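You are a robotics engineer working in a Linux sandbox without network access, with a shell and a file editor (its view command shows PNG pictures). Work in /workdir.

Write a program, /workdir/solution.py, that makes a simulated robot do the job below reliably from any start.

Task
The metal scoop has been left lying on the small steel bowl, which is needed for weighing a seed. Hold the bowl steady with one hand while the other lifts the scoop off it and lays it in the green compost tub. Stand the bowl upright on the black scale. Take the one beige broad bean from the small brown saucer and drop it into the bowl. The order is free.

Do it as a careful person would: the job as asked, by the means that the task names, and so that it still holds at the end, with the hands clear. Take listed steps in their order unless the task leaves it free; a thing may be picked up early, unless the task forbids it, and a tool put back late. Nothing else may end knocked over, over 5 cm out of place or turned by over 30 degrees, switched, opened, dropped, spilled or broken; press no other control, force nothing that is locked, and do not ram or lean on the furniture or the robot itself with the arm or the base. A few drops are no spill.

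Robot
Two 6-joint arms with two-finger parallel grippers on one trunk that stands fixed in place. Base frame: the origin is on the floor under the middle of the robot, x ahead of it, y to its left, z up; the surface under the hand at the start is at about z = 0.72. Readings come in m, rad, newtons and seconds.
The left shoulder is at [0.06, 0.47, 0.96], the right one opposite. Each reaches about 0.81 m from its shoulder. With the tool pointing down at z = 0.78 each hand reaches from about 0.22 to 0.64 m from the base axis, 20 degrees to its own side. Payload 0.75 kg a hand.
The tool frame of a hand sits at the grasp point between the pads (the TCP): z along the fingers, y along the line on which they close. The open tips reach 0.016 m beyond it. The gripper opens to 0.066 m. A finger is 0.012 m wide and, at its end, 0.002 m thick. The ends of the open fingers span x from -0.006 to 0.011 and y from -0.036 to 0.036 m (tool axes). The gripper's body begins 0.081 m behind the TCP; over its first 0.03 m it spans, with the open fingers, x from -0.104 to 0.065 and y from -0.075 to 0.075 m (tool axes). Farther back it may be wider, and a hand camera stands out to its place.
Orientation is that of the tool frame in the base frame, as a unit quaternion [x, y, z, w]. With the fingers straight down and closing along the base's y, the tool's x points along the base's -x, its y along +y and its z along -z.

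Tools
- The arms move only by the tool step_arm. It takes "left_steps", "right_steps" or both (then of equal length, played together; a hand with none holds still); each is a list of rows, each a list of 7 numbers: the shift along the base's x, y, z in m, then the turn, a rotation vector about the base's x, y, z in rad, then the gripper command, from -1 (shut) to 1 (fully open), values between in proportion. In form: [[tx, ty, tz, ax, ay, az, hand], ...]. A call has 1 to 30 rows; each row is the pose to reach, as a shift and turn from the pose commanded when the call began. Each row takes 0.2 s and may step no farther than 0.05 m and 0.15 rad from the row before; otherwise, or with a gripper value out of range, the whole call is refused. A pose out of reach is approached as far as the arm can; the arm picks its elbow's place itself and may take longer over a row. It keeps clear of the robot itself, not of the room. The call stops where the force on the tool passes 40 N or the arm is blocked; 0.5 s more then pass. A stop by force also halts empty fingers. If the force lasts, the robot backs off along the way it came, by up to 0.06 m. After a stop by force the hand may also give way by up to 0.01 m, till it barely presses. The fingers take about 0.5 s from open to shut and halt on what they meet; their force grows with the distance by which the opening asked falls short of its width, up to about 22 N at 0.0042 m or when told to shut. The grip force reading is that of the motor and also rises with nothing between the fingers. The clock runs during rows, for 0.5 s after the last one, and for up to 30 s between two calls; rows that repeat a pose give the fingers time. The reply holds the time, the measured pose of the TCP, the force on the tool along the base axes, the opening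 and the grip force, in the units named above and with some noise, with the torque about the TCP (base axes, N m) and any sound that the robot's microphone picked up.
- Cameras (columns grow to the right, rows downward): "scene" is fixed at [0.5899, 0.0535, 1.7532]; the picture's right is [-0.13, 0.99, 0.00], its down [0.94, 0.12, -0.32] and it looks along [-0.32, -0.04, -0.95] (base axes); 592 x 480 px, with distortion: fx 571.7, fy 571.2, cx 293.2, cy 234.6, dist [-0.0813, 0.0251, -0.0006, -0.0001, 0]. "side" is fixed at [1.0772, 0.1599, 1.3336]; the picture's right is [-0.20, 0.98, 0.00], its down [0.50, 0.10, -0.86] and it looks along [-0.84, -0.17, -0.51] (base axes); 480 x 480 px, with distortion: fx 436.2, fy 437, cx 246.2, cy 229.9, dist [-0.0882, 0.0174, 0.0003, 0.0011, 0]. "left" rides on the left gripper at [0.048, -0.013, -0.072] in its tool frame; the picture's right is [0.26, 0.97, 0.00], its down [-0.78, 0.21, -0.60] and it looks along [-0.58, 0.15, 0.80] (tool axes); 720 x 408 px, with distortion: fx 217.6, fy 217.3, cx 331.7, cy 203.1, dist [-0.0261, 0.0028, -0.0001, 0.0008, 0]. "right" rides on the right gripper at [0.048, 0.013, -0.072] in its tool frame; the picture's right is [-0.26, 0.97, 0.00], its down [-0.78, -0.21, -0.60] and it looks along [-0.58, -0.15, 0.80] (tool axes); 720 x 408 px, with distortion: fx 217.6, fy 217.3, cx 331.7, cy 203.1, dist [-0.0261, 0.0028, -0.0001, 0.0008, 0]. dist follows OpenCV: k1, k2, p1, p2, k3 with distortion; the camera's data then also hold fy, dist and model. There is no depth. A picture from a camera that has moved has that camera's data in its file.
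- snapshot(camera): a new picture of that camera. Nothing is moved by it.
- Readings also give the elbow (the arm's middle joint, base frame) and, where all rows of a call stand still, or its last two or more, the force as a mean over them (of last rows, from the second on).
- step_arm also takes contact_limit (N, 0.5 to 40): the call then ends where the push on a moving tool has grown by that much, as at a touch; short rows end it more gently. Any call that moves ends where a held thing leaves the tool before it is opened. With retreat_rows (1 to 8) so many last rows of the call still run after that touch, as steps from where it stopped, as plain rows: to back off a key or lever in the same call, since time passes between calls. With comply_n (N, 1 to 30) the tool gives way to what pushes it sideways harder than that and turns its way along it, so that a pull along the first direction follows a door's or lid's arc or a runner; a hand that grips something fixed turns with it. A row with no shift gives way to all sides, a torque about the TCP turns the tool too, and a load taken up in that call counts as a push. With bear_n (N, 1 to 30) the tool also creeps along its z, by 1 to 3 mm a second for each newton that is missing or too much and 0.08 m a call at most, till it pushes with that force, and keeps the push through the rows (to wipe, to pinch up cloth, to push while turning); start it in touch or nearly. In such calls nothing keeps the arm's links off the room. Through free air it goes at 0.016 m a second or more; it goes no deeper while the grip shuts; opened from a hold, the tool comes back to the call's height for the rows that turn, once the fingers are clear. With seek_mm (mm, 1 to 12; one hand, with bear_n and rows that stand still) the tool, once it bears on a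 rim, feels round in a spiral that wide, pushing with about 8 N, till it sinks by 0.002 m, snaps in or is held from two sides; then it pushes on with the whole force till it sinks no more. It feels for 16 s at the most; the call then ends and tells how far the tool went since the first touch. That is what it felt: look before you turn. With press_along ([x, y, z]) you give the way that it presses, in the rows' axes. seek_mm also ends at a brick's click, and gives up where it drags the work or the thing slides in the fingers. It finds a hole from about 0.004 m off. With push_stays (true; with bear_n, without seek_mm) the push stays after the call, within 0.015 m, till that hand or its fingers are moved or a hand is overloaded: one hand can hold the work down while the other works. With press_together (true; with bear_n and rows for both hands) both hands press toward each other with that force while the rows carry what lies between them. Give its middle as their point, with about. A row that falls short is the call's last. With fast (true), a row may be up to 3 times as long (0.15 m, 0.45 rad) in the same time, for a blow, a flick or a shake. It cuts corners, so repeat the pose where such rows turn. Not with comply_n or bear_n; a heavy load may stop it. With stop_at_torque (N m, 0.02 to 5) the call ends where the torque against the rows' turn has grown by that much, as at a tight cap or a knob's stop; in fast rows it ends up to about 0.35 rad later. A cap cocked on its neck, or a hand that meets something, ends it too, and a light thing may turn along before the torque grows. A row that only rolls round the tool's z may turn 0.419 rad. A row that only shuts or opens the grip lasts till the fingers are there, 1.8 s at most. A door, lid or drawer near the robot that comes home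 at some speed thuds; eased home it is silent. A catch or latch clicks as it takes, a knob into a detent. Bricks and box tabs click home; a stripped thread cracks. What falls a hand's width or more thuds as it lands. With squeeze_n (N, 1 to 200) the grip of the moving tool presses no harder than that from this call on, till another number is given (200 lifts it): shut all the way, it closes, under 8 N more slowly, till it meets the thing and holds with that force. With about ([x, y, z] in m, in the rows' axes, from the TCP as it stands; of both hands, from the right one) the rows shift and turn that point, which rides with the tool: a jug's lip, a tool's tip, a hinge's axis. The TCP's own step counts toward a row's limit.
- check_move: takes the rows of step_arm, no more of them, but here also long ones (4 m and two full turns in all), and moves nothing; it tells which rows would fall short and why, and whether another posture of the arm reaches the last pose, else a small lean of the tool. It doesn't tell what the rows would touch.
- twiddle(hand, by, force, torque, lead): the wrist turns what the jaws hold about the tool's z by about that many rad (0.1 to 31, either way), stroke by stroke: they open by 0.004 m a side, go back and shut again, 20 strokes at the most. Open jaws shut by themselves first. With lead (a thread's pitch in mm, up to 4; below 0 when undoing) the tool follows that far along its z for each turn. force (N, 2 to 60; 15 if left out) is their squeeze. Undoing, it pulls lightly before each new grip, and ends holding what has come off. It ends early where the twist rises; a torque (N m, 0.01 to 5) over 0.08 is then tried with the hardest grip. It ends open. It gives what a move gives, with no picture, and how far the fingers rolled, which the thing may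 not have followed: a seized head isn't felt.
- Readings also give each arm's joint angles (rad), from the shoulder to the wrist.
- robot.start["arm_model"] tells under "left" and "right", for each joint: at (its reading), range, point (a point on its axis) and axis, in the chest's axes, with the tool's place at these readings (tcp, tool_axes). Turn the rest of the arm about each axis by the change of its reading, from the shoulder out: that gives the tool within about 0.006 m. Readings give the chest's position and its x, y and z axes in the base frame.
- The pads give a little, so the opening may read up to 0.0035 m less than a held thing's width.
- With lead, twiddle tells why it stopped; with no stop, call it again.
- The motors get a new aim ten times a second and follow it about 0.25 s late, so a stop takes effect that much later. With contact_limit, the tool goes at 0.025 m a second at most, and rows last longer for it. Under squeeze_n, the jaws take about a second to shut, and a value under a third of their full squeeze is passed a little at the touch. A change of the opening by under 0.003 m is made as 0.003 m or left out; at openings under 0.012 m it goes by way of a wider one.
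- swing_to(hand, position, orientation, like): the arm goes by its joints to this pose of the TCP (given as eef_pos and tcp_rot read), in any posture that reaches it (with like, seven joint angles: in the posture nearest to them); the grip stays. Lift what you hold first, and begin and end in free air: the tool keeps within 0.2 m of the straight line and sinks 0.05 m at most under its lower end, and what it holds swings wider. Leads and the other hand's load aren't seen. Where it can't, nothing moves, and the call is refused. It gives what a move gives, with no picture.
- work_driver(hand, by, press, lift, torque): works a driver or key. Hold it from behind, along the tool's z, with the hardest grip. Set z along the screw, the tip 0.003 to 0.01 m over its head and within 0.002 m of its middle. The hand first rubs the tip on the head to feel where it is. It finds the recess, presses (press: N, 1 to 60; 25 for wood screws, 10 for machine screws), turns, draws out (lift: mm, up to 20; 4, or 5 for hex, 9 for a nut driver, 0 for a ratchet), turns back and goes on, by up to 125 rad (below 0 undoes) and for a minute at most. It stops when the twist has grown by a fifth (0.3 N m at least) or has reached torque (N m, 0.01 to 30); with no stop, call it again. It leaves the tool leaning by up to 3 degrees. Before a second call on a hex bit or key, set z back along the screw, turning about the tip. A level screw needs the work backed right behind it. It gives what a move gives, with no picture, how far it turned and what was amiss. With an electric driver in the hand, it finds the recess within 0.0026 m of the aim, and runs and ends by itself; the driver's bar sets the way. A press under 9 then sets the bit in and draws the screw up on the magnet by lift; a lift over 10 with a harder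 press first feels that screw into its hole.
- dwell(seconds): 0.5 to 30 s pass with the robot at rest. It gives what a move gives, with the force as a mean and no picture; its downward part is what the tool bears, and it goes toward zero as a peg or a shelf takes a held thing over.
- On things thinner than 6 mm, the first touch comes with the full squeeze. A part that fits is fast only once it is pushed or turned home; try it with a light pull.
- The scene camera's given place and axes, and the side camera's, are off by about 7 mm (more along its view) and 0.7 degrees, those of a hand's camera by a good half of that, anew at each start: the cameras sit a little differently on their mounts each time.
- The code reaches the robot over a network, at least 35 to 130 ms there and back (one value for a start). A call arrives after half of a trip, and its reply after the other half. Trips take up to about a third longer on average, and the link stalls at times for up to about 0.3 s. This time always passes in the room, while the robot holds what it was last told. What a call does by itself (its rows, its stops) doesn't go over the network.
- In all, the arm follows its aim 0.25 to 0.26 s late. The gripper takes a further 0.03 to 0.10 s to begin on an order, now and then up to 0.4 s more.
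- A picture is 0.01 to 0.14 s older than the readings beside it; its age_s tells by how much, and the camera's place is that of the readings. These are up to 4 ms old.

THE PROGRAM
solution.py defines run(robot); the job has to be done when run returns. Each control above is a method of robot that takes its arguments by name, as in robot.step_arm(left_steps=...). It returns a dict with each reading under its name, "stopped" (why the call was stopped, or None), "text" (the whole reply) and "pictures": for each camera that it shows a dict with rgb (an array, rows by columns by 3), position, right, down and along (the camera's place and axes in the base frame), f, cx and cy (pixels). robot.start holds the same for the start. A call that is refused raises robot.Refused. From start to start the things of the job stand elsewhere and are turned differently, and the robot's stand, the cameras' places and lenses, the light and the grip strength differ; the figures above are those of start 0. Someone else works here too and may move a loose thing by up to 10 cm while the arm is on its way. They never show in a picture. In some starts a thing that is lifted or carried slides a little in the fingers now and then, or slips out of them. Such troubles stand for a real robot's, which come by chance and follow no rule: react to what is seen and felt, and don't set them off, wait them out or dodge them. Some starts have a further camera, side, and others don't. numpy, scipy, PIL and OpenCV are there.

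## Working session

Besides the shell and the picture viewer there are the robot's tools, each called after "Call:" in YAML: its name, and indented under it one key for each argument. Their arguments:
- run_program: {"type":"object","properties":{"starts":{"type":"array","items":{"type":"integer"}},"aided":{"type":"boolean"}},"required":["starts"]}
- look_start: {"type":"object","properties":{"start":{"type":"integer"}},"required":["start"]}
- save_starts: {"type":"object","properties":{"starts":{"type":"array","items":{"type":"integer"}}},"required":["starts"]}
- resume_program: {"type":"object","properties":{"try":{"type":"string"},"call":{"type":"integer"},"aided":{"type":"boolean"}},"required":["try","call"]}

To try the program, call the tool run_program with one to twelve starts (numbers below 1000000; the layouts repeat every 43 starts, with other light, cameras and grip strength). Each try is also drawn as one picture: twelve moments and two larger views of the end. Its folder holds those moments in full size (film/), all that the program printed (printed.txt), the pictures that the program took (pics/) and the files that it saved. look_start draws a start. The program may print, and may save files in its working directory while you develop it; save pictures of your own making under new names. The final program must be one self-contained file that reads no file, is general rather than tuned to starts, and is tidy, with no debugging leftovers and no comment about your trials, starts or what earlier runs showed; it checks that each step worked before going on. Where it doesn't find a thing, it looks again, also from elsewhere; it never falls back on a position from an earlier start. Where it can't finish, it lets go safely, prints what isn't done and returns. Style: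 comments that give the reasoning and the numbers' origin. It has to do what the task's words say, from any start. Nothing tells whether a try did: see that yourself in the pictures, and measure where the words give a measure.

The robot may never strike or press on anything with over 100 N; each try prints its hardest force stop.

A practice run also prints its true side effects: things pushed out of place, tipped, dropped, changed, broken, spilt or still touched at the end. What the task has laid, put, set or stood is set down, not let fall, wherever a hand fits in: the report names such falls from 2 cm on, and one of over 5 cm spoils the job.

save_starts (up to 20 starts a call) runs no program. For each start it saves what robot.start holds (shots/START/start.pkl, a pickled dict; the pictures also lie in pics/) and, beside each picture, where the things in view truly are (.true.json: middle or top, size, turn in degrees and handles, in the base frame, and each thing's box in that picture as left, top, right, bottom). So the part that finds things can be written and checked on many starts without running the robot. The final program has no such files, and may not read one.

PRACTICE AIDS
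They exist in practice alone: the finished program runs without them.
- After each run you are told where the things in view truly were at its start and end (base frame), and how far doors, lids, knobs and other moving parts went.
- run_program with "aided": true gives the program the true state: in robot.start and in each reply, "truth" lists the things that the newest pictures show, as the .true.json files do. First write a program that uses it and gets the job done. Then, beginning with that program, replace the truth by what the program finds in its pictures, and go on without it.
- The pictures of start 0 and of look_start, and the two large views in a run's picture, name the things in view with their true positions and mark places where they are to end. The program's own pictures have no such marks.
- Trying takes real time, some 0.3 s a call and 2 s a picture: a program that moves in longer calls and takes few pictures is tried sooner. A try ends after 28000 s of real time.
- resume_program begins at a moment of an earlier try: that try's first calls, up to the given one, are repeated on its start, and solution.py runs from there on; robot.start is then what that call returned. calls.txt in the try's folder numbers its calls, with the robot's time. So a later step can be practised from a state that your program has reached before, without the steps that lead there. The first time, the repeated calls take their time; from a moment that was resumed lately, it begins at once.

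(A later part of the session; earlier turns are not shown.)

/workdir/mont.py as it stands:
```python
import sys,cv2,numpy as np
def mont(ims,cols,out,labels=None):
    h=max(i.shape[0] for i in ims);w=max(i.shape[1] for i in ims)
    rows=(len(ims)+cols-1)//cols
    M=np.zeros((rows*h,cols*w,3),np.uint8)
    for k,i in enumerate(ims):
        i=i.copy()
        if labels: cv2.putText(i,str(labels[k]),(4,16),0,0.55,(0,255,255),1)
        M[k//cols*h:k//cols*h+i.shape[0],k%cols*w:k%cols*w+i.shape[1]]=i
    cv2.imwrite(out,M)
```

```bash
cd /workdir && cat src/c_shapes.py src/d_view.py
```

```text
# ---------------------------------------------------------------- shapes

class Place:
    """Where a thing is: the origin and the axes of its own frame."""

    def __init__(self, p, R, quality=0.0):
        self.p, self.R, self.quality = np.asarray(p, float), R, quality

    @property
    def yaw(self):
        return azimuth_of(self.R[:, 0])

    def of(self, points):
        """Points of the thing's frame in the base frame."""
        return self.p + np.asarray(points, float) @ self.R.T


class Shape:
    """A thing as convex parts, the uppermost first.

    A part is (corner points, sign): 1 where it has the thing's colour, -1 where it lacks
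    it, 0 where it only hides other parts. `top` is the height of the outline that shows
    from above, and `period` the turn after which the thing looks the same (0: any turn).
    """

    def __init__(self, name, colour, top, period, parts, hollow=False):
        self.name, self.colour, self.top, self.period = name, colour, top, period
        self.parts, self.hollow = parts, hollow
        self.radius = max(np.linalg.norm(points[:, :2], axis=1).max() for points, sign in parts if sign)


def oval(a, b, z, count=48):
    t = np.linspace(0, 2 * np.pi, count, endpoint=False)
    return np.column_stack([a * np.cos(t), b * np.sin(t), np.full(count, z)])


def rounded(length, width, corner, z):
    ring = oval(corner, corner, z, 20) @ about_z(9).T
    return ring + np.sign(ring) * [length / 2 - corner, width / 2 - corner, 0]


def box(xs, ys, zs):
    return np.array([[x, y, z] for x in xs for y in ys for z in zs], float)


def padded(points, margin):
    return (np.asarray(points)[:, None] + unit(box((-1, 1), (-1, 1), (-1, 1))) * margin).reshape(-1, 3)


def trough(stations):
    """The scoop's half-round body, from stations (x, half width, z of the rim)."""
    t = np.linspace(-np.pi / 2, np.pi / 2, 15)
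    floors = np.interp([x for x, _, _ in stations], [0.075, 0.11], [-0.0205, -0.0138])
    return np.vstack([np.column_stack([np.full(t.size, x), half * np.sin(t), rim + (floor - rim) * np.cos(t)])
                      for (x, half, rim), floor in zip(stations, floors)])


def rod(stations):
    """A round bar along x, from stations (x, radius, z of its axis)."""
    return np.vstack([oval(r, r, x, 12)[:, [2, 0, 1]] + UP * z for x, r, z in stations])


# The sizes are measured on the things. Each frame stands on the thing's support, but the
# scoop's: that lies at the middle of its length and height, with x toward its mouth.
BOWL_RADIUS, BOWL_HEIGHT, BOWL_SLOPE = 0.0545, 0.046, 19.0
SCALE_HEIGHT = 0.018
PAN = np.array([0.018, 0.0, SCALE_HEIGHT])      # the pan's middle, away from the display
TUB_HEIGHT = 0.09
SAUCER_FLOOR = 0.004
BEAN_SIZE = np.array([0.024, 0.015, 0.007])

TROUGH = trough([(-0.0202, 0.035, 0.0144), (0.015, 0.0369, 0.0153), (0.05, 0.0374, 0.014), (0.075, 0.0362, 0.0087),
                 (0.093, 0.0329, 0.0), (0.104, 0.0208, -0.0095), (0.11, 0.005, -0.0128)])
NECK = rod([(-0.0202, 0.006, 0.0055), (-0.045, 0.006, 0.006)])
HANDLE = rod([(-0.045, 0.006, 0.006), (-0.07, 0.0097, 0.005), (-0.0995, 0.0104, 0.0065),
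              (-0.106, 0.0076, 0.007), (-0.109, 0.001, 0.0075)])
# On the bowl the scoop rests with its mouth raised by 9 degrees, rolled by 13 to its left.
ON_BOWL = Place([-0.0095, -0.0023, 0.058], about_z(2) @ turn([0, -np.radians(9), 0]) @ turn([-np.radians(12.7), 0, 0]))
RIM = oval(BOWL_RADIUS, BOWL_RADIUS, BOWL_HEIGHT)

SCOOP = Shape("scoop", "grey", 0.006, 360, [(TROUGH, 1), (HANDLE, 1), (NECK, 1)])
STACK = Shape("bowl with the scoop", "grey", 0.064, 360, [(ON_BOWL.of(part), 1) for part, _ in SCOOP.parts] + [(RIM, 1)])
COVERED_BOWL = Shape("bowl", "grey", BOWL_HEIGHT, 0,
                     [(padded(ON_BOWL.of(part), 0.003), 0) for part, _ in SCOOP.parts] + [(RIM, 1)])
BOWL = Shape("bowl", "grey", BOWL_HEIGHT, 0, [(RIM, 1)])
SCALE = Shape("scale", "grey", SCALE_HEIGHT, 180,
              [(np.vstack([rounded(0.22, 0.17, 0.018, z) for z in (0.004, SCALE_HEIGHT)]), 1)])
TUB = Shape("tub", "green", TUB_HEIGHT, 180,
            [(np.vstack([rounded(0.24, 0.18, 0.02, TUB_HEIGHT), rounded(0.24, 0.18, 0.02, 0.083),
                         rounded(0.205, 0.145, 0.015, 0.0)]), 1)], hollow=True)
SAUCER = Shape("saucer", "red", 0.021, 0, [(np.vstack([oval(0.0495, 0.0495, 0.02), oval(0.03, 0.03, 0.0)]), 1)])
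BEAN_BODY = np.vstack([oval(0.012 * r, 0.0075 * r, z, 24) for r, z in ((0.6, 0.0007), (1, 0.0035), (0.6, 0.0063))])

# A finger in the tool's axes, y from its pad outward, measured in the hand cameras'
# pictures: the outline of its end, then its blade and its root as convex parts.
FINGER_END = np.array([[12.2, 10.35, -4], [8.6, 0.2, 16], [-1.7, 0.06, 16], [-15.5, 3.7, -24]]) / 1000
FINGER_PARTS = [np.array([[9, 0, 16], [-2, 0, 16], [19, 5, -39], [19, 25, -39], [16, 21, -25],
                          [-16, 21, -25], [-24, 6, -55], [-24, 25, -55]]) / 1000,
                np.vstack([box((-24, 19), (5, 25), (-39,)), box((28,), (6, 25), (-47, -55)),
                           box((-24, 20), (7, 30), (-70,))]) / 1000]
HAND_BODY = box((-0.104, 0.065), (-0.075, 0.075), (-0.2, -0.081))       # as given for the gripper


def finger(points, gap, side):
    return (points + [0, gap / 2, 0]) * [1, side, 1]


# ---------------------------------------------------------------- seeing

def ramp(value, low, high):
    return np.clip((value - low) / (high - low), 0.0, 1.0)


def search(score, start, spread, rounds, count):
    """Climb a rough score: draw many tries and move the cloud to the best eighth."""
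    draws = np.random.default_rng(0)
    mean, cloud = np.array(start, float), np.diag(np.square(spread))
    for _ in range(rounds):
        tries = draws.multivariate_normal(mean, cloud, count)
        tries[0] = mean
        best = tries[np.argsort(-score(tries))[:count // 8]] - mean
        mean, cloud = mean + best.mean(0), 0.3 * cloud + 0.7 * best.T @ best / len(best)
    return mean


def silhouette(points, eye):
    """The closed outline of a convex part as seen from `eye`, and the outward normals
    of the planes through the eye and its edges."""
    rays = unit(points - eye)
    mid = unit(rays.max(0) + rays.min(0))
    flat = rays @ tool_frame(mid, np.roll(mid, 1) + [0.3, -0.7, 0.1])
    order = cv2.convexHull((flat[:, :2] / flat[:, 2:].clip(0.02) * 1e4).astype(np.float32), returnPoints=False)
    ring = points[np.append(order, order[0])]
    normals = unit(np.cross(ring[:-1] - eye, ring[1:] - eye))
    return ring, normals * -np.sign(normals @ unit(rays.mean(0)))[:, None]


def behind(normals, rays):
    return (rays @ normals.T < 0).all(-1)


class View:
    """A picture with its camera, and what each pixel's colour speaks for."""

    def __init__(self, picture):
        self.rgb = picture["rgb"].astype(np.float32)
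        self.eye = np.array(picture["position"], float)
        self.axes = Rotation.from_matrix([picture["right"], picture["down"], picture["along"]]).as_matrix()
        self.focus = np.array([picture["f"], picture.get("fy", picture["f"])])
        self.centre = np.array([picture["cx"], picture["cy"]])
        self.bend = picture.get("dist", [0.0, 0.0])[:2]     # the other terms make under 0.5 px
        self.seen = np.ones(self.rgb.shape[:2], np.float32)
        # The point about which the camera may be tipped, by how much it is thought to be
        # (rad, about x and y), and how far that and its height may be off.
        self.pivot, self.tip, self.tip_doubt, self.height_doubt = self.eye, np.zeros(2), 0.002, 0.012
        self.colours = self.classify()
        self.blurred = {}

    def classify(self):
        """Grey, green and red from 0 to 1, judged against the bench's wood.

        The wood fills much of any picture and takes the same colour cast as the rest.
        In logarithms of colour ratios, steel is 0.3 or more bluer than it, the tub 0.2
        greener and the saucer 0.35 redder.
        """
        rgb = cv2.GaussianBlur(self.rgb, (0, 0), 0.7)
        r, g, b = np.log(rgb + 15).transpose(2, 0, 1)
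        blue, green = b - r, g - r
        wood = (rgb[..., 0] > 90) & (rgb[..., 0] < 245) & (blue < -0.2) & (green < -0.03) & (green > 0.6 * blue)
        tone = [np.median(v[wood]) for v in (blue, green, g)] if wood.mean() > 0.01 else [-0.45, -0.19, 5.0]
        blue, green, light = blue - tone[0], green - tone[1], g - tone[2]
        # Where red is burnt out, wood looks pale and the saucer shows only by its lack of green.
        burnt = ramp(rgb[..., 0], 238, 252) * ramp(rgb[..., 0] - rgb[..., 2], 3, 15)
        leafy = ramp(green - 0.45 * blue, 0.08, 0.18) * (1 - burnt)
        red = np.maximum(ramp(-green, 0.15, 0.35) * ramp(0.45 * blue - green, 0.08, 0.2),
                         burnt * ramp(-green, 0.0, 0.12))
        # Steel that mirrors the bench is brown, but much darker than it.
        grey = np.maximum(ramp(blue, 0.08, 0.3), ramp(-light, 0.65, 1.0)) * (1 - leafy) * (1 - red) * (1 - burnt)
        return {"grey": grey, "green": leafy, "red": red}

    def pixels(self, points):
        local = (points - self.eye) @ self.axes.T
        flat = local[..., :2] / local[..., 2:].clip(1e-4)
        r2 = (flat ** 2).sum(-1, keepdims=True).clip(0, 6)
        return flat * (1 + self.bend[0] * r2 + self.bend[1] * r2 ** 2) * self.focus + self.centre

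    def sample(self, image, points):
        at = self.pixels(points).clip(-9, 2000).astype(np.float32)
        return cv2.remap(image, at[..., 0], at[..., 1], cv2.INTER_LINEAR)

    def hide(self, parts):
        """Leave out what lies behind these convex parts (points in the base frame)."""
        height, width = self.seen.shape
        bent = (np.dstack(np.meshgrid(np.arange(0.5, width, 2), np.arange(0.5, height, 2))) - self.centre) / self.focus
        flat = bent
        for _ in range(4):
            r2 = (flat ** 2).sum(-1, keepdims=True)
            flat = bent / (1 + self.bend[0] * r2 + self.bend[1] * r2 ** 2)
        rays = np.dstack([flat, np.ones(flat.shape[:2])]) @ self.axes
        hidden = np.any([behind(silhouette(part, self.eye)[1], rays) for part in parts], axis=0)
        self.seen *= 1 - cv2.dilate(cv2.resize(hidden.astype(np.float32), (width, height)), np.ones((5, 5)))
        self.blurred = {}

    def layers(self, colour, blur):
        """Red, green, blue, the colour's class and the seen share, blurred."""
        if (colour, blur) not in self.blurred:
            stack = np.dstack([self.rgb, self.colours[colour], self.seen]).astype(np.float32)
            self.blurred[colour, blur] = cv2.GaussianBlur(stack, (0, 0), blur)
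        return self.blurred[colour, blur]

    def as_seen(self, points, tip):
        """Where points seem to be if the camera is tipped by `tip` about its pivot."""
        return self.pivot + (points - self.pivot) @ turn([*tip, 0]).T

    def probes(self, shape, p, R, offset):
        """Pairs of points `offset` pixels inside and outside the outline, and their signs."""
        eye = (self.eye - p) @ R
        points, normals, signs, covers = [], [], [], []
        for corners, sign in shape.parts:
            ring, planes = silhouette(corners, eye)
            rays = unit(ring - eye)
            run = np.r_[0, np.cumsum(np.linalg.norm(np.diff(rays, axis=0), axis=1))]
            at = np.arange(0, run[-1], min(shape.radius / np.linalg.norm(eye) / 16, 0.035))
            nearness = np.interp(at, run, 1 / np.linalg.norm(ring - eye, axis=1))
            spots = eye + np.column_stack([np.interp(at, run, rays[:, k]) for k in range(3)]) / nearness[:, None]
            free = np.full(len(at), sign != 0)
            for cover in covers:
                free &= ~behind(cover, spots - eye)
            points.append(spots[free])
            normals.append(planes[np.searchsorted(run, at, "right") - 1][free])
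            signs.append(np.full(free.sum(), sign))
            if sign >= 0:
                covers.append(planes)
        points, normals = np.vstack(points), np.vstack(normals)
        step = normals * np.linalg.norm(points - eye, axis=1, keepdims=True) * offset / self.focus[0]
        return np.vstack([points - step, points + step]), np.concatenate(signs)

    def agreement(self, layers, points, signs):
        """For each probe: how well it fits (0 to 1), and how far it is in sight."""
        inner, outer = np.split(self.sample(layers, points), 2, axis=-2)
        change = inner - outer
        level = (inner[..., :3].sum(-1) + outer[..., :3].sum(-1)) / 6
        contrast = np.linalg.norm(change[..., :3], axis=-1) / (level + 40)
        fit = 0.5 * contrast / (contrast + 0.25) + 0.5 * change[..., 3] * signs
        return fit, ramp(np.minimum(inner[..., 4], outer[..., 4]), 0.6, 0.95)

    def refine(self, shape, place, height, offsets, tip=None):
        """Fit a shape's outline to the picture, from coarse to fine.

        Sought are the thing's place and turn and how the camera is tipped. The thing is
        expected at `height`, give or take the camera's doubt. Returns (place, tip).
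        """
        tip = self.tip if tip is None else tip
        state = np.r_[self.as_seen(place.p, tip), 0.0, tip]
        pixel = np.linalg.norm(place.p - self.eye) / self.focus[0]

        def poses(tries):
            tipped = turn(np.column_stack([tries[:, 4:], np.zeros(len(tries))]))
            level = self.pivot + np.einsum("nji,nj->ni", tipped, tries[:, :3] - self.pivot)
            return level, tipped @ turn(tries[:, 3:4] * UP) @ place.R

        def score(tries):
            level, axes = poses(tries)
            fit, sight = self.agreement(layers, tries[:, None, :3] + points @ axes.transpose(0, 2, 1), signs)
            doubt = ((level[:, 2] - height) / self.height_doubt) ** 2 + (((tries[:, 4:] - self.tip) / self.tip_doubt) ** 2).sum(1)
            # A hidden probe counts as a middling one, so that nothing is gained by hiding.
            return (fit * sight + 0.35 * (1 - sight)).mean(1) - 0.015 * doubt

        for offset in offsets:
            layers = self.layers(shape.colour, 0.5 * offset)
            points, signs = self.probes(shape, state[:3], poses(state[None])[1][0], offset)
            slack = 1.3 * offset * pixel
            swing = slack / shape.radius
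            spread = [slack, slack, min(2 * slack, self.height_doubt), swing if shape.period else 1e-6,
                      *[min(1.5 * swing, self.tip_doubt)] * 2]
            state = search(score, state, spread, 7, 160)
        level, axes = poses(state[None])
        fit, sight = self.agreement(layers, state[None, None, :3] + points @ axes.transpose(0, 2, 1), signs)
        found = Place(level[0], turn(state[3] * UP) @ place.R, (fit * sight).sum() / (sight.sum() + 1))
        found.sight, found.score, found.tip = sight.mean(), score(state[None])[0], state[4:]
        return found

    def candidates(self, shape, near, reach, height, count):
        """Likely places within `reach` of `near`: the shape's plan is slid and turned over
        the picture as it would look from straight above."""
        cell = min(0.004, shape.radius / 8)
        half, band = int(shape.radius / cell) + 5, 3
        steps = np.arange(-int(reach / cell) - half, int(reach / cell) + half + 1) * cell
        xs, ys = np.meshgrid(near[0] + steps, near[1] + steps)
        plane = self.as_seen(np.dstack([xs, ys, np.full(xs.shape, height + shape.top)]), self.tip)
        layers = self.sample(self.layers(shape.colour, 1.0), plane)
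        plan = ((layers[..., 3] - 0.5) * layers[..., 4]).astype(np.float32)
        yaws = np.arange(0, shape.period, np.degrees(2.5 * cell / shape.radius)) if shape.period else [0.0]
        matches = []
        for yaw in yaws:
            body = np.zeros((2 * half + 1,) * 2, np.uint8)
            for corners, sign in shape.parts:
                if sign:
                    spots = (corners @ about_z(yaw).T)[:, :2] / cell + half
                    cv2.fillConvexPoly(body, cv2.convexHull(np.round(spots * 8).astype(np.int32)), 1, shift=3)
            disc = cv2.getStructuringElement(cv2.MORPH_ELLIPSE, (2 * band + 1,) * 2)
            around = cv2.dilate(body, disc) - body
            if shape.hollow:
                around += cv2.erode(body, disc, iterations=4)
                body -= cv2.erode(body, disc)
            stencil = (body / body.sum() - around / around.sum()) * shape.parts[-1][1]
            matches.append(cv2.matchTemplate(plan, stencil.astype(np.float32), cv2.TM_CCORR))
        matches = np.array(matches)
        xs, ys = xs[half:-half, half:-half], ys[half:-half, half:-half]
        matches[:, np.hypot(xs - near[0], ys - near[1]) > reach] = -1
        places = []
        for _ in range(count):
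            k, i, j = np.unravel_index(matches.argmax(), matches.shape)
            places.append(Place([xs[i, j], ys[i, j], height], about_z(yaws[k])))
            alike = np.abs(wrap(np.array(yaws) - yaws[k], shape.period or 360)) < 25
            matches[alike[:, None, None] & (np.hypot(xs - xs[i, j], ys - ys[i, j]) < 0.4 * shape.radius)] = -1
        return places

    def find(self, shape, near, reach, height=BENCH, lie=np.eye(3), guess=None):
        """The best place for a shape near a point; `lie` is how it is pitched and rolled."""
        starts = [Place(c.p, c.R @ lie) for c in self.candidates(shape, near, reach, height, 3)]
        size = shape.radius * self.focus[0] / np.linalg.norm(np.r_[near[:2], height] - self.eye)
        offsets = [6.0, 3.0, 1.5] if size > 60 else [3.0, 1.5] if size > 12 else [1.5, 1.0]
        fits = [self.refine(shape, start, height, offsets) for start in starts + ([guess] if guess else [])]
        return max(fits, key=lambda fit: fit.score)


class Camera:
    """A hand's camera. Its true place on the hand is found from the fingertips."""

    def __init__(self, arm):
        self.arm, self.shift, self.records, self.quality = arm, np.zeros(3), [], 0.0

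    def calibrate(self, picture):
        """Fit the camera's place to the outline of the fingers' ends in all pictures so far."""
        arm, view = self.arm, View(picture)
        view.eye, view.axes = (view.eye - arm.p) @ arm.R, view.axes @ arm.R
        inner, outer = [], []
        for side in (1, -1):
            corners = finger(FINGER_END, arm.gap, side)
            for a, b, count in zip(corners, corners[1:], (10, 6, 12)):
                spots = a + (b - a) * np.linspace(0.12, 0.88, count)[:, None]
                inner.append(spots)
                outer.append(side * np.cross(unit(spots - view.eye), unit(b - a)))
        spots = np.vstack(inner)
        pixel = unit(np.vstack(outer)) * np.linalg.norm(spots - view.eye, axis=1, keepdims=True) / view.focus[0]
        self.records.append((view, spots, pixel))

        def score(shifts):
            total = 0.0
            for (view, spots, pixel), grey in zip(self.records, greys):
                inside, outside = (view.sample(grey, spots + way * offset * pixel - shifts[:, None]) for way in (-1, 1))
                total = total + np.tanh((outside - inside) / (inside + outside + 30) * 3).mean(1)
            return total / len(greys)

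        self.shift = np.zeros(3)
        for offset, spread, count in ((8.0, 0.007, 800), (3.0, 0.002, 200), (1.2, 0.0007, 120)):
            greys = [cv2.GaussianBlur(view.rgb.mean(2), (0, 0), 0.55 * offset) for view, _, _ in self.records]
            self.shift = search(score, self.shift, [spread] * 3, 6, count)
        self.quality = score(self.shift[None])[0]

    def view(self, picture):
        arm, view = self.arm, View(picture)
        view.eye = view.eye + arm.R @ self.shift
        # The hand is truly tipped by up to 6 degrees and lies up to 2 cm off its reading.
        view.pivot, view.tip_doubt, view.height_doubt = arm.p, 0.06, 0.012
        hand = Place(arm.p, arm.R)
        view.hide([hand.of(finger(part, arm.gap, side)) for part in FINGER_PARTS for side in (1, -1)])
        return view
```

```bash
cd /workdir && cat dev/t1.py dev/lib.py dev/v2.py dev/show.py
```

```text
def run(robot):
    L, Rr = Arm(robot, 'left'), Arm(robot, 'right')
    T = {}
    def snap(c, tag):
        r = robot.snapshot(camera=c)
        LOG.append(dict(tag=tag, cam=c, pic=r['pictures'][c], read=dict(LAST), truth=r.get('truth')))
        t = r['truth']; t = t['things'] if isinstance(t, dict) else t
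        T.update({x['name']: x for x in t})
        for n in ('weighing dish', 'compost scoop', 'broad bean seed'):
            x = [x for x in t if x['name'] == n]
            if x and c != 'scene': print('   #', tag, n, x[0]['centre'], x[0]['yaw'], x[0]['tilt'])
    try:
        job(robot, L, Rr, T, snap)
    except Trouble as e:
        print('TROUBLE', e)
    pickle.dump(LOG, open('log.pkl', 'wb'))
def job(robot, L, R, T, snap):
    down = leaning(0, 0, 180)
    L.go([0.29, 0.33, 1.05], down); R.go([0.29, -0.33, 1.05], down)
    for c in ('scene', 'left', 'right'): snap(c, 'park')
    bowl = np.array(T['weighing dish']['centre']); sc = T['compost scoop']
    out = heading(180); Rb = astride(out, 20, 0)
    rim = np.r_[bowl[:2], 0.766] + out * 0.0535
    pb = rim + Rb[:, 2] * (0.012 - TIP)
    R.opening = 0.014
    R.go(pb - Rb[:, 2] * 0.13, Rb); snap('right', 'bowl13')
    R.go(pb - Rb[:, 2] * 0.045, Rb, 0.08, 0.0015); snap('right', 'bowl45')
    R.go(pb - Rb[:, 2] * 0.02, Rb, 0.04, 0.0015); snap('right', 'bowl20')
    R.go(pb, Rb, 0.03); snap('right', 'bowl0')
    print('bowl gap', R.grip(0)); snap('right', 'bowlheld')
    held = R.p.copy(), R.R.copy()
    front = heading(sc['yaw'] + 180); pit = np.radians(sc['tilt'])
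    u = front * np.cos(pit) + UP * np.sin(pit); v = np.cross(UP, front); w = np.cross(u, v)
    c = np.array(sc['centre'])
    wall = c + 0.015 * u - 0.0365 * v + 0.010 * w
    for lean in range(15, 40, 2):
        Rs = astride(-v, 8, lean); ps = wall + Rs[:, 2] * (0.013 / np.cos(np.radians(lean)) - TIP)
        if np.linalg.norm(ps - 0.26 * Rs[:, 2] - L.shoulder) < 0.58 and np.linalg.norm(ps - 0.2 * Rs[:, 2] - L.shoulder) < 0.585: break
    print('lean', lean)
    L.opening = 0.024
    L.go(ps - Rs[:, 2] * 0.13, Rs); snap('left', 'scoop13')
    L.go(ps - Rs[:, 2] * 0.05, Rs, 0.08, 0.0015); snap('left', 'scoop50')
    L.go(ps - Rs[:, 2] * 0.025, Rs, 0.04, 0.0015); snap('left', 'scoop25'); snap('right', 'bowlheld2')
    L.go(ps, Rs, 0.03); snap('left', 'scoop0')
    print('scoop gap', L.grip(0)); snap('left', 'scoopheld'); snap('scene', 'both')
    inhand = L.R.T @ (c - L.p); R0 = L.R.copy()
    L.go(ps + [0, 0.01, 0.03], Rs, 0.04); snap('left', 'scooplift'); snap('right', 'bowlheld3')
    L.go(ps + [-0.02, 0.05, 0.10], Rs, 0.08); snap('left', 'scooplift2')
    tub = T['compost tub']
    az = min((tub['yaw'] + a for a in (30, -30, 150, -150)), key=lambda a: abs(wrap(a - 55)))
    print('tub', tub['centre'], tub['yaw'], 'az', wrap(az))
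    Rt = about_z(az - azimuth_of(front)) @ R0
    Rt = turn(np.cross(heading(az), UP) * np.radians(max(0, lean - 24))) @ Rt
    pt = np.r_[tub['centre'][:2], 0.86] - Rt @ inhand
    L.go(pt, Rt, 0.12, 0.003); snap('left', 'overtub'); snap('scene', 'overtub')
    pt = pt - UP * 0.06
    L.go(pt, Rt, 0.05)
    print('touch', L.lower(pt, Rt, 0.05)); snap('left', 'intub')
    L.grip(0.02); snap('left', 'released')
    L.go(L.p - L.R[:, 2] * 0.04 + UP * 0.02, None, 0.05); L.go(L.p + UP * 0.1); snap('left', 'laid')
    L.go([0.29, 0.33, 1.05], down); snap('left', 'laid2'); snap('right', 'bowlheld4')
    pan = np.array(T['seed scale pan']['top'])
    R.go(held[0] + UP * 0.045, held[1], 0.04); snap('right', 'bowllift')
    Z = about_z(-35); Rp = Z @ held[1]; pp = pan + Z @ (held[0] - np.r_[bowl[:2], BENCH])
    R.go(pp + UP * 0.03, Rp, 0.08, 0.002); snap('right', 'overscale'); snap('scene', 'overscale')
    R.go(pp + UP * 0.01, Rp, 0.03)
    print('touch', R.lower(pp + UP * 0.01, Rp, 0.02)); snap('right', 'onscale')
    R.grip(0.018)
    R.go(R.p - R.R[:, 2] * 0.05, None, 0.05); snap('right', 'stood')
    R.go(R.p + UP * 0.06); snap('right', 'stood2')
    bean = np.array(T['broad bean seed']['centre'])
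    Rn = leaning(0, 14 if bean[0] < 0.26 else 0, -90); pn = bean - Rn[:, 2] * TIP
    R.opening = 0.03
    R.go(pn - Rn[:, 2] * 0.10, Rn); snap('right', 'bean10')
    R.go(pn - Rn[:, 2] * 0.035, Rn, 0.08, 0.0015); snap('right', 'bean35')
    R.go(pn + UP * 0.008, Rn, 0.03, 0.0015); snap('right', 'bean8')
    print('touch', R.lower(pn + UP * 0.008, Rn, 0.02)); snap('right', 'bean0')
    print('bean gap', R.grip(0, 10)); snap('right', 'beanheld')
    R.go(pn + UP * 0.09, Rn, 0.06); snap('right', 'beanlift')
    Rd = leaning(0, 0, -90); pd = np.r_[T['weighing dish']['centre'][:2], 0.738 + 0.012 + TIP]
    R.go(pd + UP * 0.07, Rd, 0.1); snap('right', 'overbowl')
    R.go(pd, Rd, 0.05); snap('right', 'inbowl')
    R.grip(0.028); snap('right', 'dropped')
    R.go(pd + UP * 0.09, Rd, 0.08); snap('right', 'final')
    R.go([0.29, -0.33, 1.05], down); snap('scene', 'final'); snap('right', 'final2')
import pickle,sys,cv2,numpy as np,glob,time,types
sys.path.insert(0,'/workdir')
from mont import mont
import os
for f in ('a_head','b_arm','c_shapes','d_view'): exec(compile(open(f'/workdir/src/{f}.py').read(),f,'exec'))
np.set_printoptions(precision=1,suppress=True,linewidth=200)
def fake(read,h):
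    return types.SimpleNamespace(p=np.array(read[h+'_eef_pos']),R=Rotation.from_quat(read[h+'_tcp_rot']).as_matrix(),gap=read[h+'_finger_gap'],side=h)
def tr(l):
    t=l['truth']; t=t['things'] if isinstance(t,dict) else t
    return {x['name']:x for x in t or []}
def load(run):
    L=pickle.load(open(glob.glob(f'/workdir/runs/{run}/log.pkl')[0],'rb'))
    cams={}
    for h in('left','right'):
        c=Camera(None)
        for l in [l for l in L if l['cam']==h and l['read'][h+'_finger_gap']>0.012][:3]:
            c.arm=fake(l['read'],h); c.calibrate(l['pic'])
        cams[h]=c
    return L,cams
def view_of(l,cams):
    if l['cam'] in cams:
        c=cams[l['cam']]; c.arm=fake(l['read'],l['cam']); return c.view(l['pic'])
    return View(l['pic'])
def draw(v,fits,zoom=1,crop=None):
    im=v.rgb[...,::-1].copy(); im=255*(im/255)**.8; im[...,0]=np.maximum(im[...,0],(1-v.seen)*70)
    im=cv2.resize(im.astype(np.uint8),None,fx=zoom,fy=zoom,interpolation=cv2.INTER_CUBIC); allp=[]
    for sh,pl in fits:
        tip=getattr(pl,'tip',np.zeros(2)); p=v.as_seen(pl.p,tip); R=turn([*tip,0])@pl.R
        pts,sg=v.probes(sh,p,R,0.0); uv=(v.pixels(p+pts[:len(sg)]@R.T)+.5)*zoom-.5; allp.append(uv)
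        for q in uv:
            if abs(q).max()<5000: cv2.circle(im,tuple(np.round(q*8).astype(int)),7,(0,255,255),-1,cv2.LINE_AA,3)
    if crop:
        c=np.median(np.vstack(allp),0); x0=int(np.clip(c[0]-crop[0]/2,0,im.shape[1]-crop[0])); y0=int(np.clip(c[1]-crop[1]/2,0,im.shape[0]-crop[1]))
        im=im[y0:y0+crop[1],x0:x0+crop[0]]
    return im
exec(open('/workdir/dev/lib.py').read())
S,OFF,_=pickle.load(open('v/fing2.pkl','rb'))
ims=[];lab=[];out=[]
for s in [1,4,11,12,18,20,25,27,28,29]:
    L,cams=load(f'006_start{s}'); T=tr(L[0])
    for h in cams: cams[h].shift=OFF[s,h][:3]
    b=np.array(T['weighing dish']['centre']); b[2]=.72; o=f'{s:2d} '
    for l in L:
        if not l['tag'].startswith(('bowl','scoop')): continue
        v=view_of(l,cams)
        if l['tag'] in('bowl0.14','scoop0.13'): f=v.find(STACK,b,.1,guess=Place(b+[.01,-.01,0],about_z(90))); o+='\n   '
        else: f=max([v.refine(STACK,f,BENCH,oo,f.tip) for oo in([12,6,3,1.5],[6,3,1.5])],key=lambda f:f.score)
        o+=f"|{np.round((f.p-b)*1000).astype(int)}{np.round(np.degrees(f.tip)).astype(int)} {f.yaw-90:.0f} q{f.quality:.2f}"
        if l['tag'] in('bowl0.14','bowl0.045') and s in(1,4,25,28): ims.append(draw(v,[(STACK,f)],1.5,(450,400))); lab.append(s)
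    print(o)
mont(ims,4,'v/a.png',lab)
import pickle,sys,cv2,numpy as np,glob
sys.path.insert(0,'/workdir')
from mont import mont
tags=sys.argv[1].split(','); ims=[];lab=[]
for r in sys.argv[2].split(','):
    L=pickle.load(open(glob.glob(f'runs/{r}/log.pkl')[0],'rb'))
    for l in L:
        if l['tag'] in tags and (len(sys.argv)<4 or l['cam'] in sys.argv[3].split(',')):
            ims.append(l['pic']['rgb'][...,::-1]); lab.append(f"{r} {l['tag']} {l['cam']}")
mont(ims,2,'v/a.png',lab)
```

```bash
cd /workdir && cat mont.py && python dev/show.py park,both,overtub,overscale,final 008_start0 scene && cp v/a.png v/b.png && python dev/show.py park,tub,scale,bean15,bean7,bean4 006_start1 left,right && cat runs/008_start0/printed.txt | head -120
```

```text
import sys,cv2,numpy as np
def mont(ims,cols,out,labels=None):
    h=max(i.shape[0] for i in ims);w=max(i.shape[1] for i in ims)
    rows=(len(ims)+cols-1)//cols
    M=np.zeros((rows*h,cols*w,3),np.uint8)
    for k,i in enumerate(ims):
        i=i.copy()
        if labels: cv2.putText(i,str(labels[k]),(4,16),0,0.55,(0,255,255),1)
        M[k//cols*h:k//cols*h+i.shape[0],k%cols*w:k%cols*w+i.shape[1]]=i
    cv2.imwrite(out,M)
  l t=3 to [ 290.  330. 1050.] err [-0.8  2.   5.5] deg [-0.3 -0.3 -0.1] bias [  6.  12.   8.   0. -11.   8.] way [-1 -1  1  0  1 -1] F [10.  -7.6  4.8] gap 66.1
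  r t=6 to [ 290. -330. 1050.] err [-2.  -1.9  5.2] deg [ 0.5 -0.1  0.2] bias [ 7. 13.  5. -3.  0. 11.] way [-1 -1  1  0  1 -1] F [9.8 7.2 2.9] gap 66.1
   # park weighing dish [0.455, 0.0, 0.743] -90.0 0
   # park compost scoop [0.455, -0.009, 0.778] -89.0 9
   # park broad bean seed [0.33, -0.1, 0.727] -90.0 0
   # park weighing dish [0.455, 0.0, 0.743] -90.0 0
   # park compost scoop [0.455, -0.009, 0.778] -89.0 9
   # park broad bean seed [0.33, -0.1, 0.727] -90.0 0
  r t=12 to [355.7   0.  891.9] err [ -4.8  -1.  -18. ] deg [-1.6  2.   0.5] bias [  7. -20.  12. -26.  -9.  29.] way [ 1  1 -1 -1 -1 -1] F [-10.4 -20.4  -2.1] gap 14.6
   # bowl13 weighing dish [0.455, 0.0, 0.743] -90.0 0
   # bowl13 compost scoop [0.455, -0.009, 0.778] -89.0 9
   # bowl13 broad bean seed [0.33, -0.1, 0.727] -90.0 0
  r t=14 to [384.7   0.  812. ] err [-0.2 -2.7 -0. ] deg [-0.2  0.4 -0.5] bias [ 10. -16.   6. -31. -14.  26.] way [-1  1 -1 -1 -1  1] F [ -9.7 -16.4   4. ] gap 14.6
  r t=16 to [384.7   0.  812. ] err [-1.4  1.  -0.5] deg [ 0.  -0.2  0.7] bias [  6. -14.  -1. -28.  -4.  30.] way [ 1  1 -1 -1 -1 -1] F [-5.4 -9.2  3.4] gap 14.6
  r t=17 to [384.7   0.  812. ] err [-0.  -2.4 -1. ] deg [-0.2  0.1 -0.7] bias [  8. -14.  -6. -27.  -8.  20.] way [-1  1 -1  1  1  1] F [ -6.6 -11.3   2.6] gap 14.6
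  r t=18 to [384.7   0.  812. ] err [-0.7  1.8 -0.1] deg [0.2 0.1 0.5] bias [  7. -14.  -4. -32.  -4.  28.] way [ 1  1 -1  1 -1 -1] F [ -8.4 -14.9   2.5] gap 14.6
   # bowl45 weighing dish [0.455, 0.0, 0.743] -90.0 0
   # bowl45 compost scoop [0.455, -0.009, 0.778] -89.0 9
   # bowl45 broad bean seed [0.33, -0.1, 0.727] -90.0 0
  r t=20 to [393.3   0.  788.6] err [ 1.4 -0.9  0.7] deg [ 0.3  0.1 -0. ] bias [ 12. -10. -10. -37.   3.  33.] way [-1  1 -1 -1 -1  1] F [ -9.7 -14.6   4.6] gap 14.6
  r t=22 to [393.3   0.  788.6] err [-1.4 -0.1  0.2] deg [-0.3 -0.2 -0.1] bias [  7. -10. -11. -30.  -2.  26.] way [ 1  1 -1 -1  1  1] F [ -8.8 -17.2   2.7] gap 14.6
   # bowl20 weighing dish [0.455, 0.0, 0.743] -90.0 0
   # bowl20 compost scoop [0.455, -0.009, 0.778] -89.0 9
   # bowl20 broad bean seed [0.33, -0.1, 0.727] -90.0 0
  r t=24 to [400.1   0.  769.8] err [1.  1.4 1.2] deg [ 0.3 -0.2  0.3] bias [  8.  -9.  -8. -30.   3.  30.] way [-1  1 -1  1 -1 -1] F [-4.4 -6.9  5.2] gap 14.3
   # bowl0 weighing dish [0.455, 0.0, 0.743] -90.0 0
   # bowl0 compost scoop [0.455, -0.009, 0.778] -90.0 9
   # bowl0 broad bean seed [0.33, -0.1, 0.727] -90.0 0
bowl gap 0.0022
   # bowlheld weighing dish [0.459, 0.0, 0.744] -89.0 2
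   # bowlheld compost scoop [0.458, -0.009, 0.779] -89.0 9
   # bowlheld broad bean seed [0.33, -0.1, 0.727] -90.0 0
lean 29
  l t=32 to [506.1  68.7 903.8] err [ -5.   -0.3 -21.4] deg [0.9 3.1 0.2] bias [  6. -31.  17. -13. -28.  -3.] way [ 1  1 -1  1  1 -1] F [-22.1  16.1  -1.1] gap 24.4
   # scoop13 weighing dish [0.459, 0.0, 0.745] -89.0 2
   # scoop13 compost scoop [0.458, -0.01, 0.78] -89.0 9
   # scoop13 broad bean seed [0.33, -0.1, 0.727] -90.0 0
  l t=34 to [497.1  29.8 834.5] err [0.7 0.  0.6] deg [-0.2 -0.4 -0.3] bias [  6. -28.  14. -13. -23.   6.] way [ 1  1 -1 -1 -1 -1] F [-21.5  18.1   2. ] gap 24.4
   # scoop50 weighing dish [0.459, 0.0, 0.745] -89.0 2
   # scoop50 compost scoop [0.458, -0.01, 0.78] -89.0 9
   # scoop50 broad bean seed [0.33, -0.1, 0.727] -90.0 0
  l t=36 to [494.2  17.6 812.9] err [-1.2 -0.6 -0.6] deg [-0.1 -0.3  0. ] bias [  3. -21.  -2. -13.  -9.   9.] way [ 1  1 -1  1 -1  1] F [-19.9  17.3   3.2] gap 24.4
   # scoop25 weighing dish [0.459, 0.0, 0.745] -89.0 2
   # scoop25 compost scoop [0.458, -0.01, 0.78] -89.0 10
   # scoop25 broad bean seed [0.33, -0.1, 0.727] -90.0 0
   # bowlheld2 weighing dish [0.459, 0.0, 0.745] -89.0 2
   # bowlheld2 compost scoop [0.458, -0.01, 0.78] -89.0 9
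   # bowlheld2 broad bean seed [0.33, -0.1, 0.727] -90.0 0
  l t=39 to [491.4   5.4 791.2] err [ 9.3  1.9 18.5] deg [-1.5 -0.7  0.5] bias [ 19.  -1.  12. -27. -21.  15.] way [ 1  1 -1  1 -1  1] F [-16.9  20.9  13.8] gap 24.4
   # scoop0 weighing dish [0.462, -0.005, 0.746] -91.0 4
   # scoop0 compost scoop [0.46, -0.015, 0.78] -91.0 11
   # scoop0 broad bean seed [0.33, -0.1, 0.727] -90.0 0
scoop gap 0.0022
   # scoopheld weighing dish [0.463, -0.005, 0.745] -91.0 2
   # scoopheld compost scoop [0.464, -0.017, 0.78] -90.0 9
   # scoopheld broad bean seed [0.33, -0.1, 0.727] -90.0 0
  l t=43 to [491.4  15.4 821.2] err [ -6.2   1.1 -11. ] deg [1.3 0.9 0.2] bias [ 11.  -8.  -6. -15. -16.   1.] way [ 1 -1  1 -1  1  1] F [ 25.1 -17.5  -4.5] gap 2.0
   # scooplift weighing dish [0.458, 0.0, 0.745] -89.0 3
   # scooplift compost scoop [0.449, -0.008, 0.78] -88.0 8
   # scooplift broad bean seed [0.33, -0.1, 0.727] -90.0 0
   # bowlheld3 weighing dish [0.458, 0.001, 0.745] -89.0 3
   # bowlheld3 compost scoop [0.449, -0.008, 0.78] -88.0 8
   # bowlheld3 broad bean seed [0.33, -0.1, 0.727] -90.0 0
  l t=46 to [471.4  55.4 891.2] err [ -1.7   0.6 -10.5] deg [ 1.1  0.9 -0.5] bias [  8. -31.   6.  -6. -30.  -2.] way [-1 -1  1  1  1 -1] F [ 24.2 -18.   -5.5] gap 2.2
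   # scooplift2 weighing dish [0.457, 0.001, 0.746] -89.0 4
   # scooplift2 compost scoop [0.435, 0.03, 0.848] -85.0 10
   # scooplift2 broad bean seed [0.33, -0.1, 0.727] -90.0 0
tub [0.35, 0.289, 0.765] -176.0 az 34.0
  l t=50 to [385.6 257.  893.2] err [ 0.4 -1.2  7.9] deg [ 0.  -0.4 -0.5] bias [  4. -19.  18.  -1. -46.  -5.] way [-1 -1  1 -1  1 -1] F [15.4 -8.3 -4.7] gap 0.8
  l t=52 to [385.6 257.  893.2] err [ 0.6  0.4 -5.3] deg [ 0.2  0.3 -0. ] bias [  5. -32.  18.  -0. -40.  -2.] way [-1  1  1  1 -1 -1] F [ 3.9 -1.6  4.1] gap 0.8
  l t=53 to [385.6 257.  893.2] err [-2.5 -0.2  4.1] deg [ 0.1  0.1 -0. ] bias [  2. -20.  14.  -1. -48.  -7.] way [ 1 -1  1  1  1  1] F [ 7.9 -2.4 -7.9] gap 0.8
  l t=54 to [385.6 257.  893.2] err [ 4.4 -1.6 -2.1] deg [-0.2 -0.7  0.1] bias [  2. -29.  23.   0. -35.  -5.] way [-1  1 -1  1 -1 -1] F [-13.9   5.4   0. ] gap 0.8
   # overtub weighing dish [0.459, 0.0, 0.746] -89.0 4
   # overtub compost scoop [0.354, 0.276, 0.852] -146.0 23
   # overtub broad bean seed [0.33, -0.1, 0.727] -90.0 0
  l t=57 to [385.6 257.  833.2] err [-2.8  2.8 -0.8] deg [0.3 0.3 0. ] bias [  4. -24.   9.   3. -34.  -4.] way [-1  1  1  1 -1 -1] F [ 4.2 -2.   4.9] gap 0.8
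    lower 2 behind 1.3 [387.4 255.  832.5] [-13.7   7.6   1.8]
    lower 4 behind 0.2 [385.7 256.9 829.4] [ 3.4 -2.7  3.9]
    lower 6 behind 0.4 [385.8 257.8 827.6] [ 3.4 -1.3  4.5]
    lower 8 behind 0.3 [385.7 257.7 825.5] [ 3.9 -1.7  4.6]
    lower 10 behind -0.1 [385.1 256.5 823.1] [ 3.3 -1.6  4.4]
    lower 12 behind 0.2 [384.8 256.4 821.4] [ 2.8 -2.4  5.1]
    lower 14 behind 0.1 [384.8 256.7 819.3] [ 3.  -2.6  5.4]
    lower 16 behind -0.3 [384.8 256.5 816.9] [ 3.3 -1.9  4.6]
    lower 18 behind -0.0 [385.1 257.4 815.2] [ 4.6 -3.4  4.9]
    lower 20 behind 1.0 [385.3 257.4 814.2] [ 3.5 -1.3  5.5]
    lower 22 behind 0.4 [385.5 257.6 811.6] [ 4.  -2.3  5.5]
    lower 24 behind -0.6 [384.1 257.2 808.6] [1.8 0.2 4.2]
    lower 26 behind 0.7 [385.1 256.7 807.9] [ 4.8 -2.7  5.1]
    lower 28 behind 1.0 [385.5 257.  806.2] [ 4.1 -2.4  5. ]
    lower 30 behind 0.5 [385.4 257.1 803.7] [ 1.6 -0.4  5.5]
    lower 32 behind 1.3 [385.5 256.9 802.5] [ 2.7 -0.8  6. ]
    lower 34 behind 1.2 [386.1 257.7 800.4] [ 3.1 -1.2  6.5]
    lower 36 behind 1.2 [385.5 257.  798.4] [3.1 0.1 6.1]
    lower 38 behind 0.8 [385.1 256.9 796. ] [3.4 0.9 5.4]
    lower 40 behind 1.1 [385.1 256.9 794.3] [1.  2.  5.2]
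    lower 42 behind 1.0 [383.8 256.9 792.2] [-1.9  2.   6. ]
    lower 44 behind 0.7 [383.6 257.1 789.9] [-2.5  3.   6.9]
    lower 46 behind 2.3 [385.2 256.7 789.5] [ 2.1 -0.9  7.2]
    lower 48 behind 2.6 [385.2 256.5 787.8] [ 1.2 -1.   9.1]
    lower 50 behind 3.1 [385.5 256.2 786.3] [0.7 0.  9.1]
    lower 52 behind 3.6 [385.4 256.  784.8] [-0.6  0.6 10.7]
    lower 54 behind 4.1 [386.  256.1 783.3] [ 0.8 -0.8 12. ]
    lower 56 behind 4.8 [386.3 256.2 782. ] [ 3.7 -1.6 11.5]
touch False
   # intub weighing dish [0.459, 0.0, 0.746] -89.0 4
   # intub compost scoop [0.343, 0.275, 0.755] -146.0 13
   # intub broad bean seed [0.33, -0.1, 0.727] -90.0 0
   # released weighing dish [0.459, 0.0, 0.746] -89.0 4
   # released compost scoop [0.346, 0.274, 0.761] -148.0 13
   # released broad bean seed [0.33, -0.1, 0.727] -90.0 0
  l t=91 to [403.  262.6 837.7] err [ 3.3 -2.5  5.5] deg [-0.4 -0.4 -0.3] bias [  3. -21.  27.   1. -46.  -3.] way [-1 -1 -1 -1  1  1] F [-1.9 -0.5 -8.8] gap 19.9
  l t=93 to [406.3 260.1 943.2] err [ 1.6 -0.4  0.4] deg [-0.  -0.1  0.2] bias [  3. -24.  33.   0. -47.  -5.] way [-1 -1 -1 -1  1  1] F [ 1.4 -2.3 -6.9] gap 19.9
   # laid weighing dish [0.459, 0.0, 0.746] -89.0 4
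   # laid compost scoop [0.345, 0.274, 0.761] -148.0 13
   # laid broad bean seed [0.33, -0.1, 0.727] -90.0 0
  l t=103 to [ 290.  330. 1050.] err [-0.8 -0.3  4.1] deg [-1.9 -2.4 -0.6] bias [  6.  14.  13.  -8. -10.   9.] way [ 1 -1 -1 -1  1  1] F [ 4.6 -0.5 -6.2] gap 19.9
   # laid2 weighing dish [0.46, 0.0, 0.746] -89.0 4
   # laid2 compost scoop [0.345, 0.274, 0.761] -148.0 13
   # laid2 broad bean seed [0.33, -0.1, 0.727] -90.0 0
```

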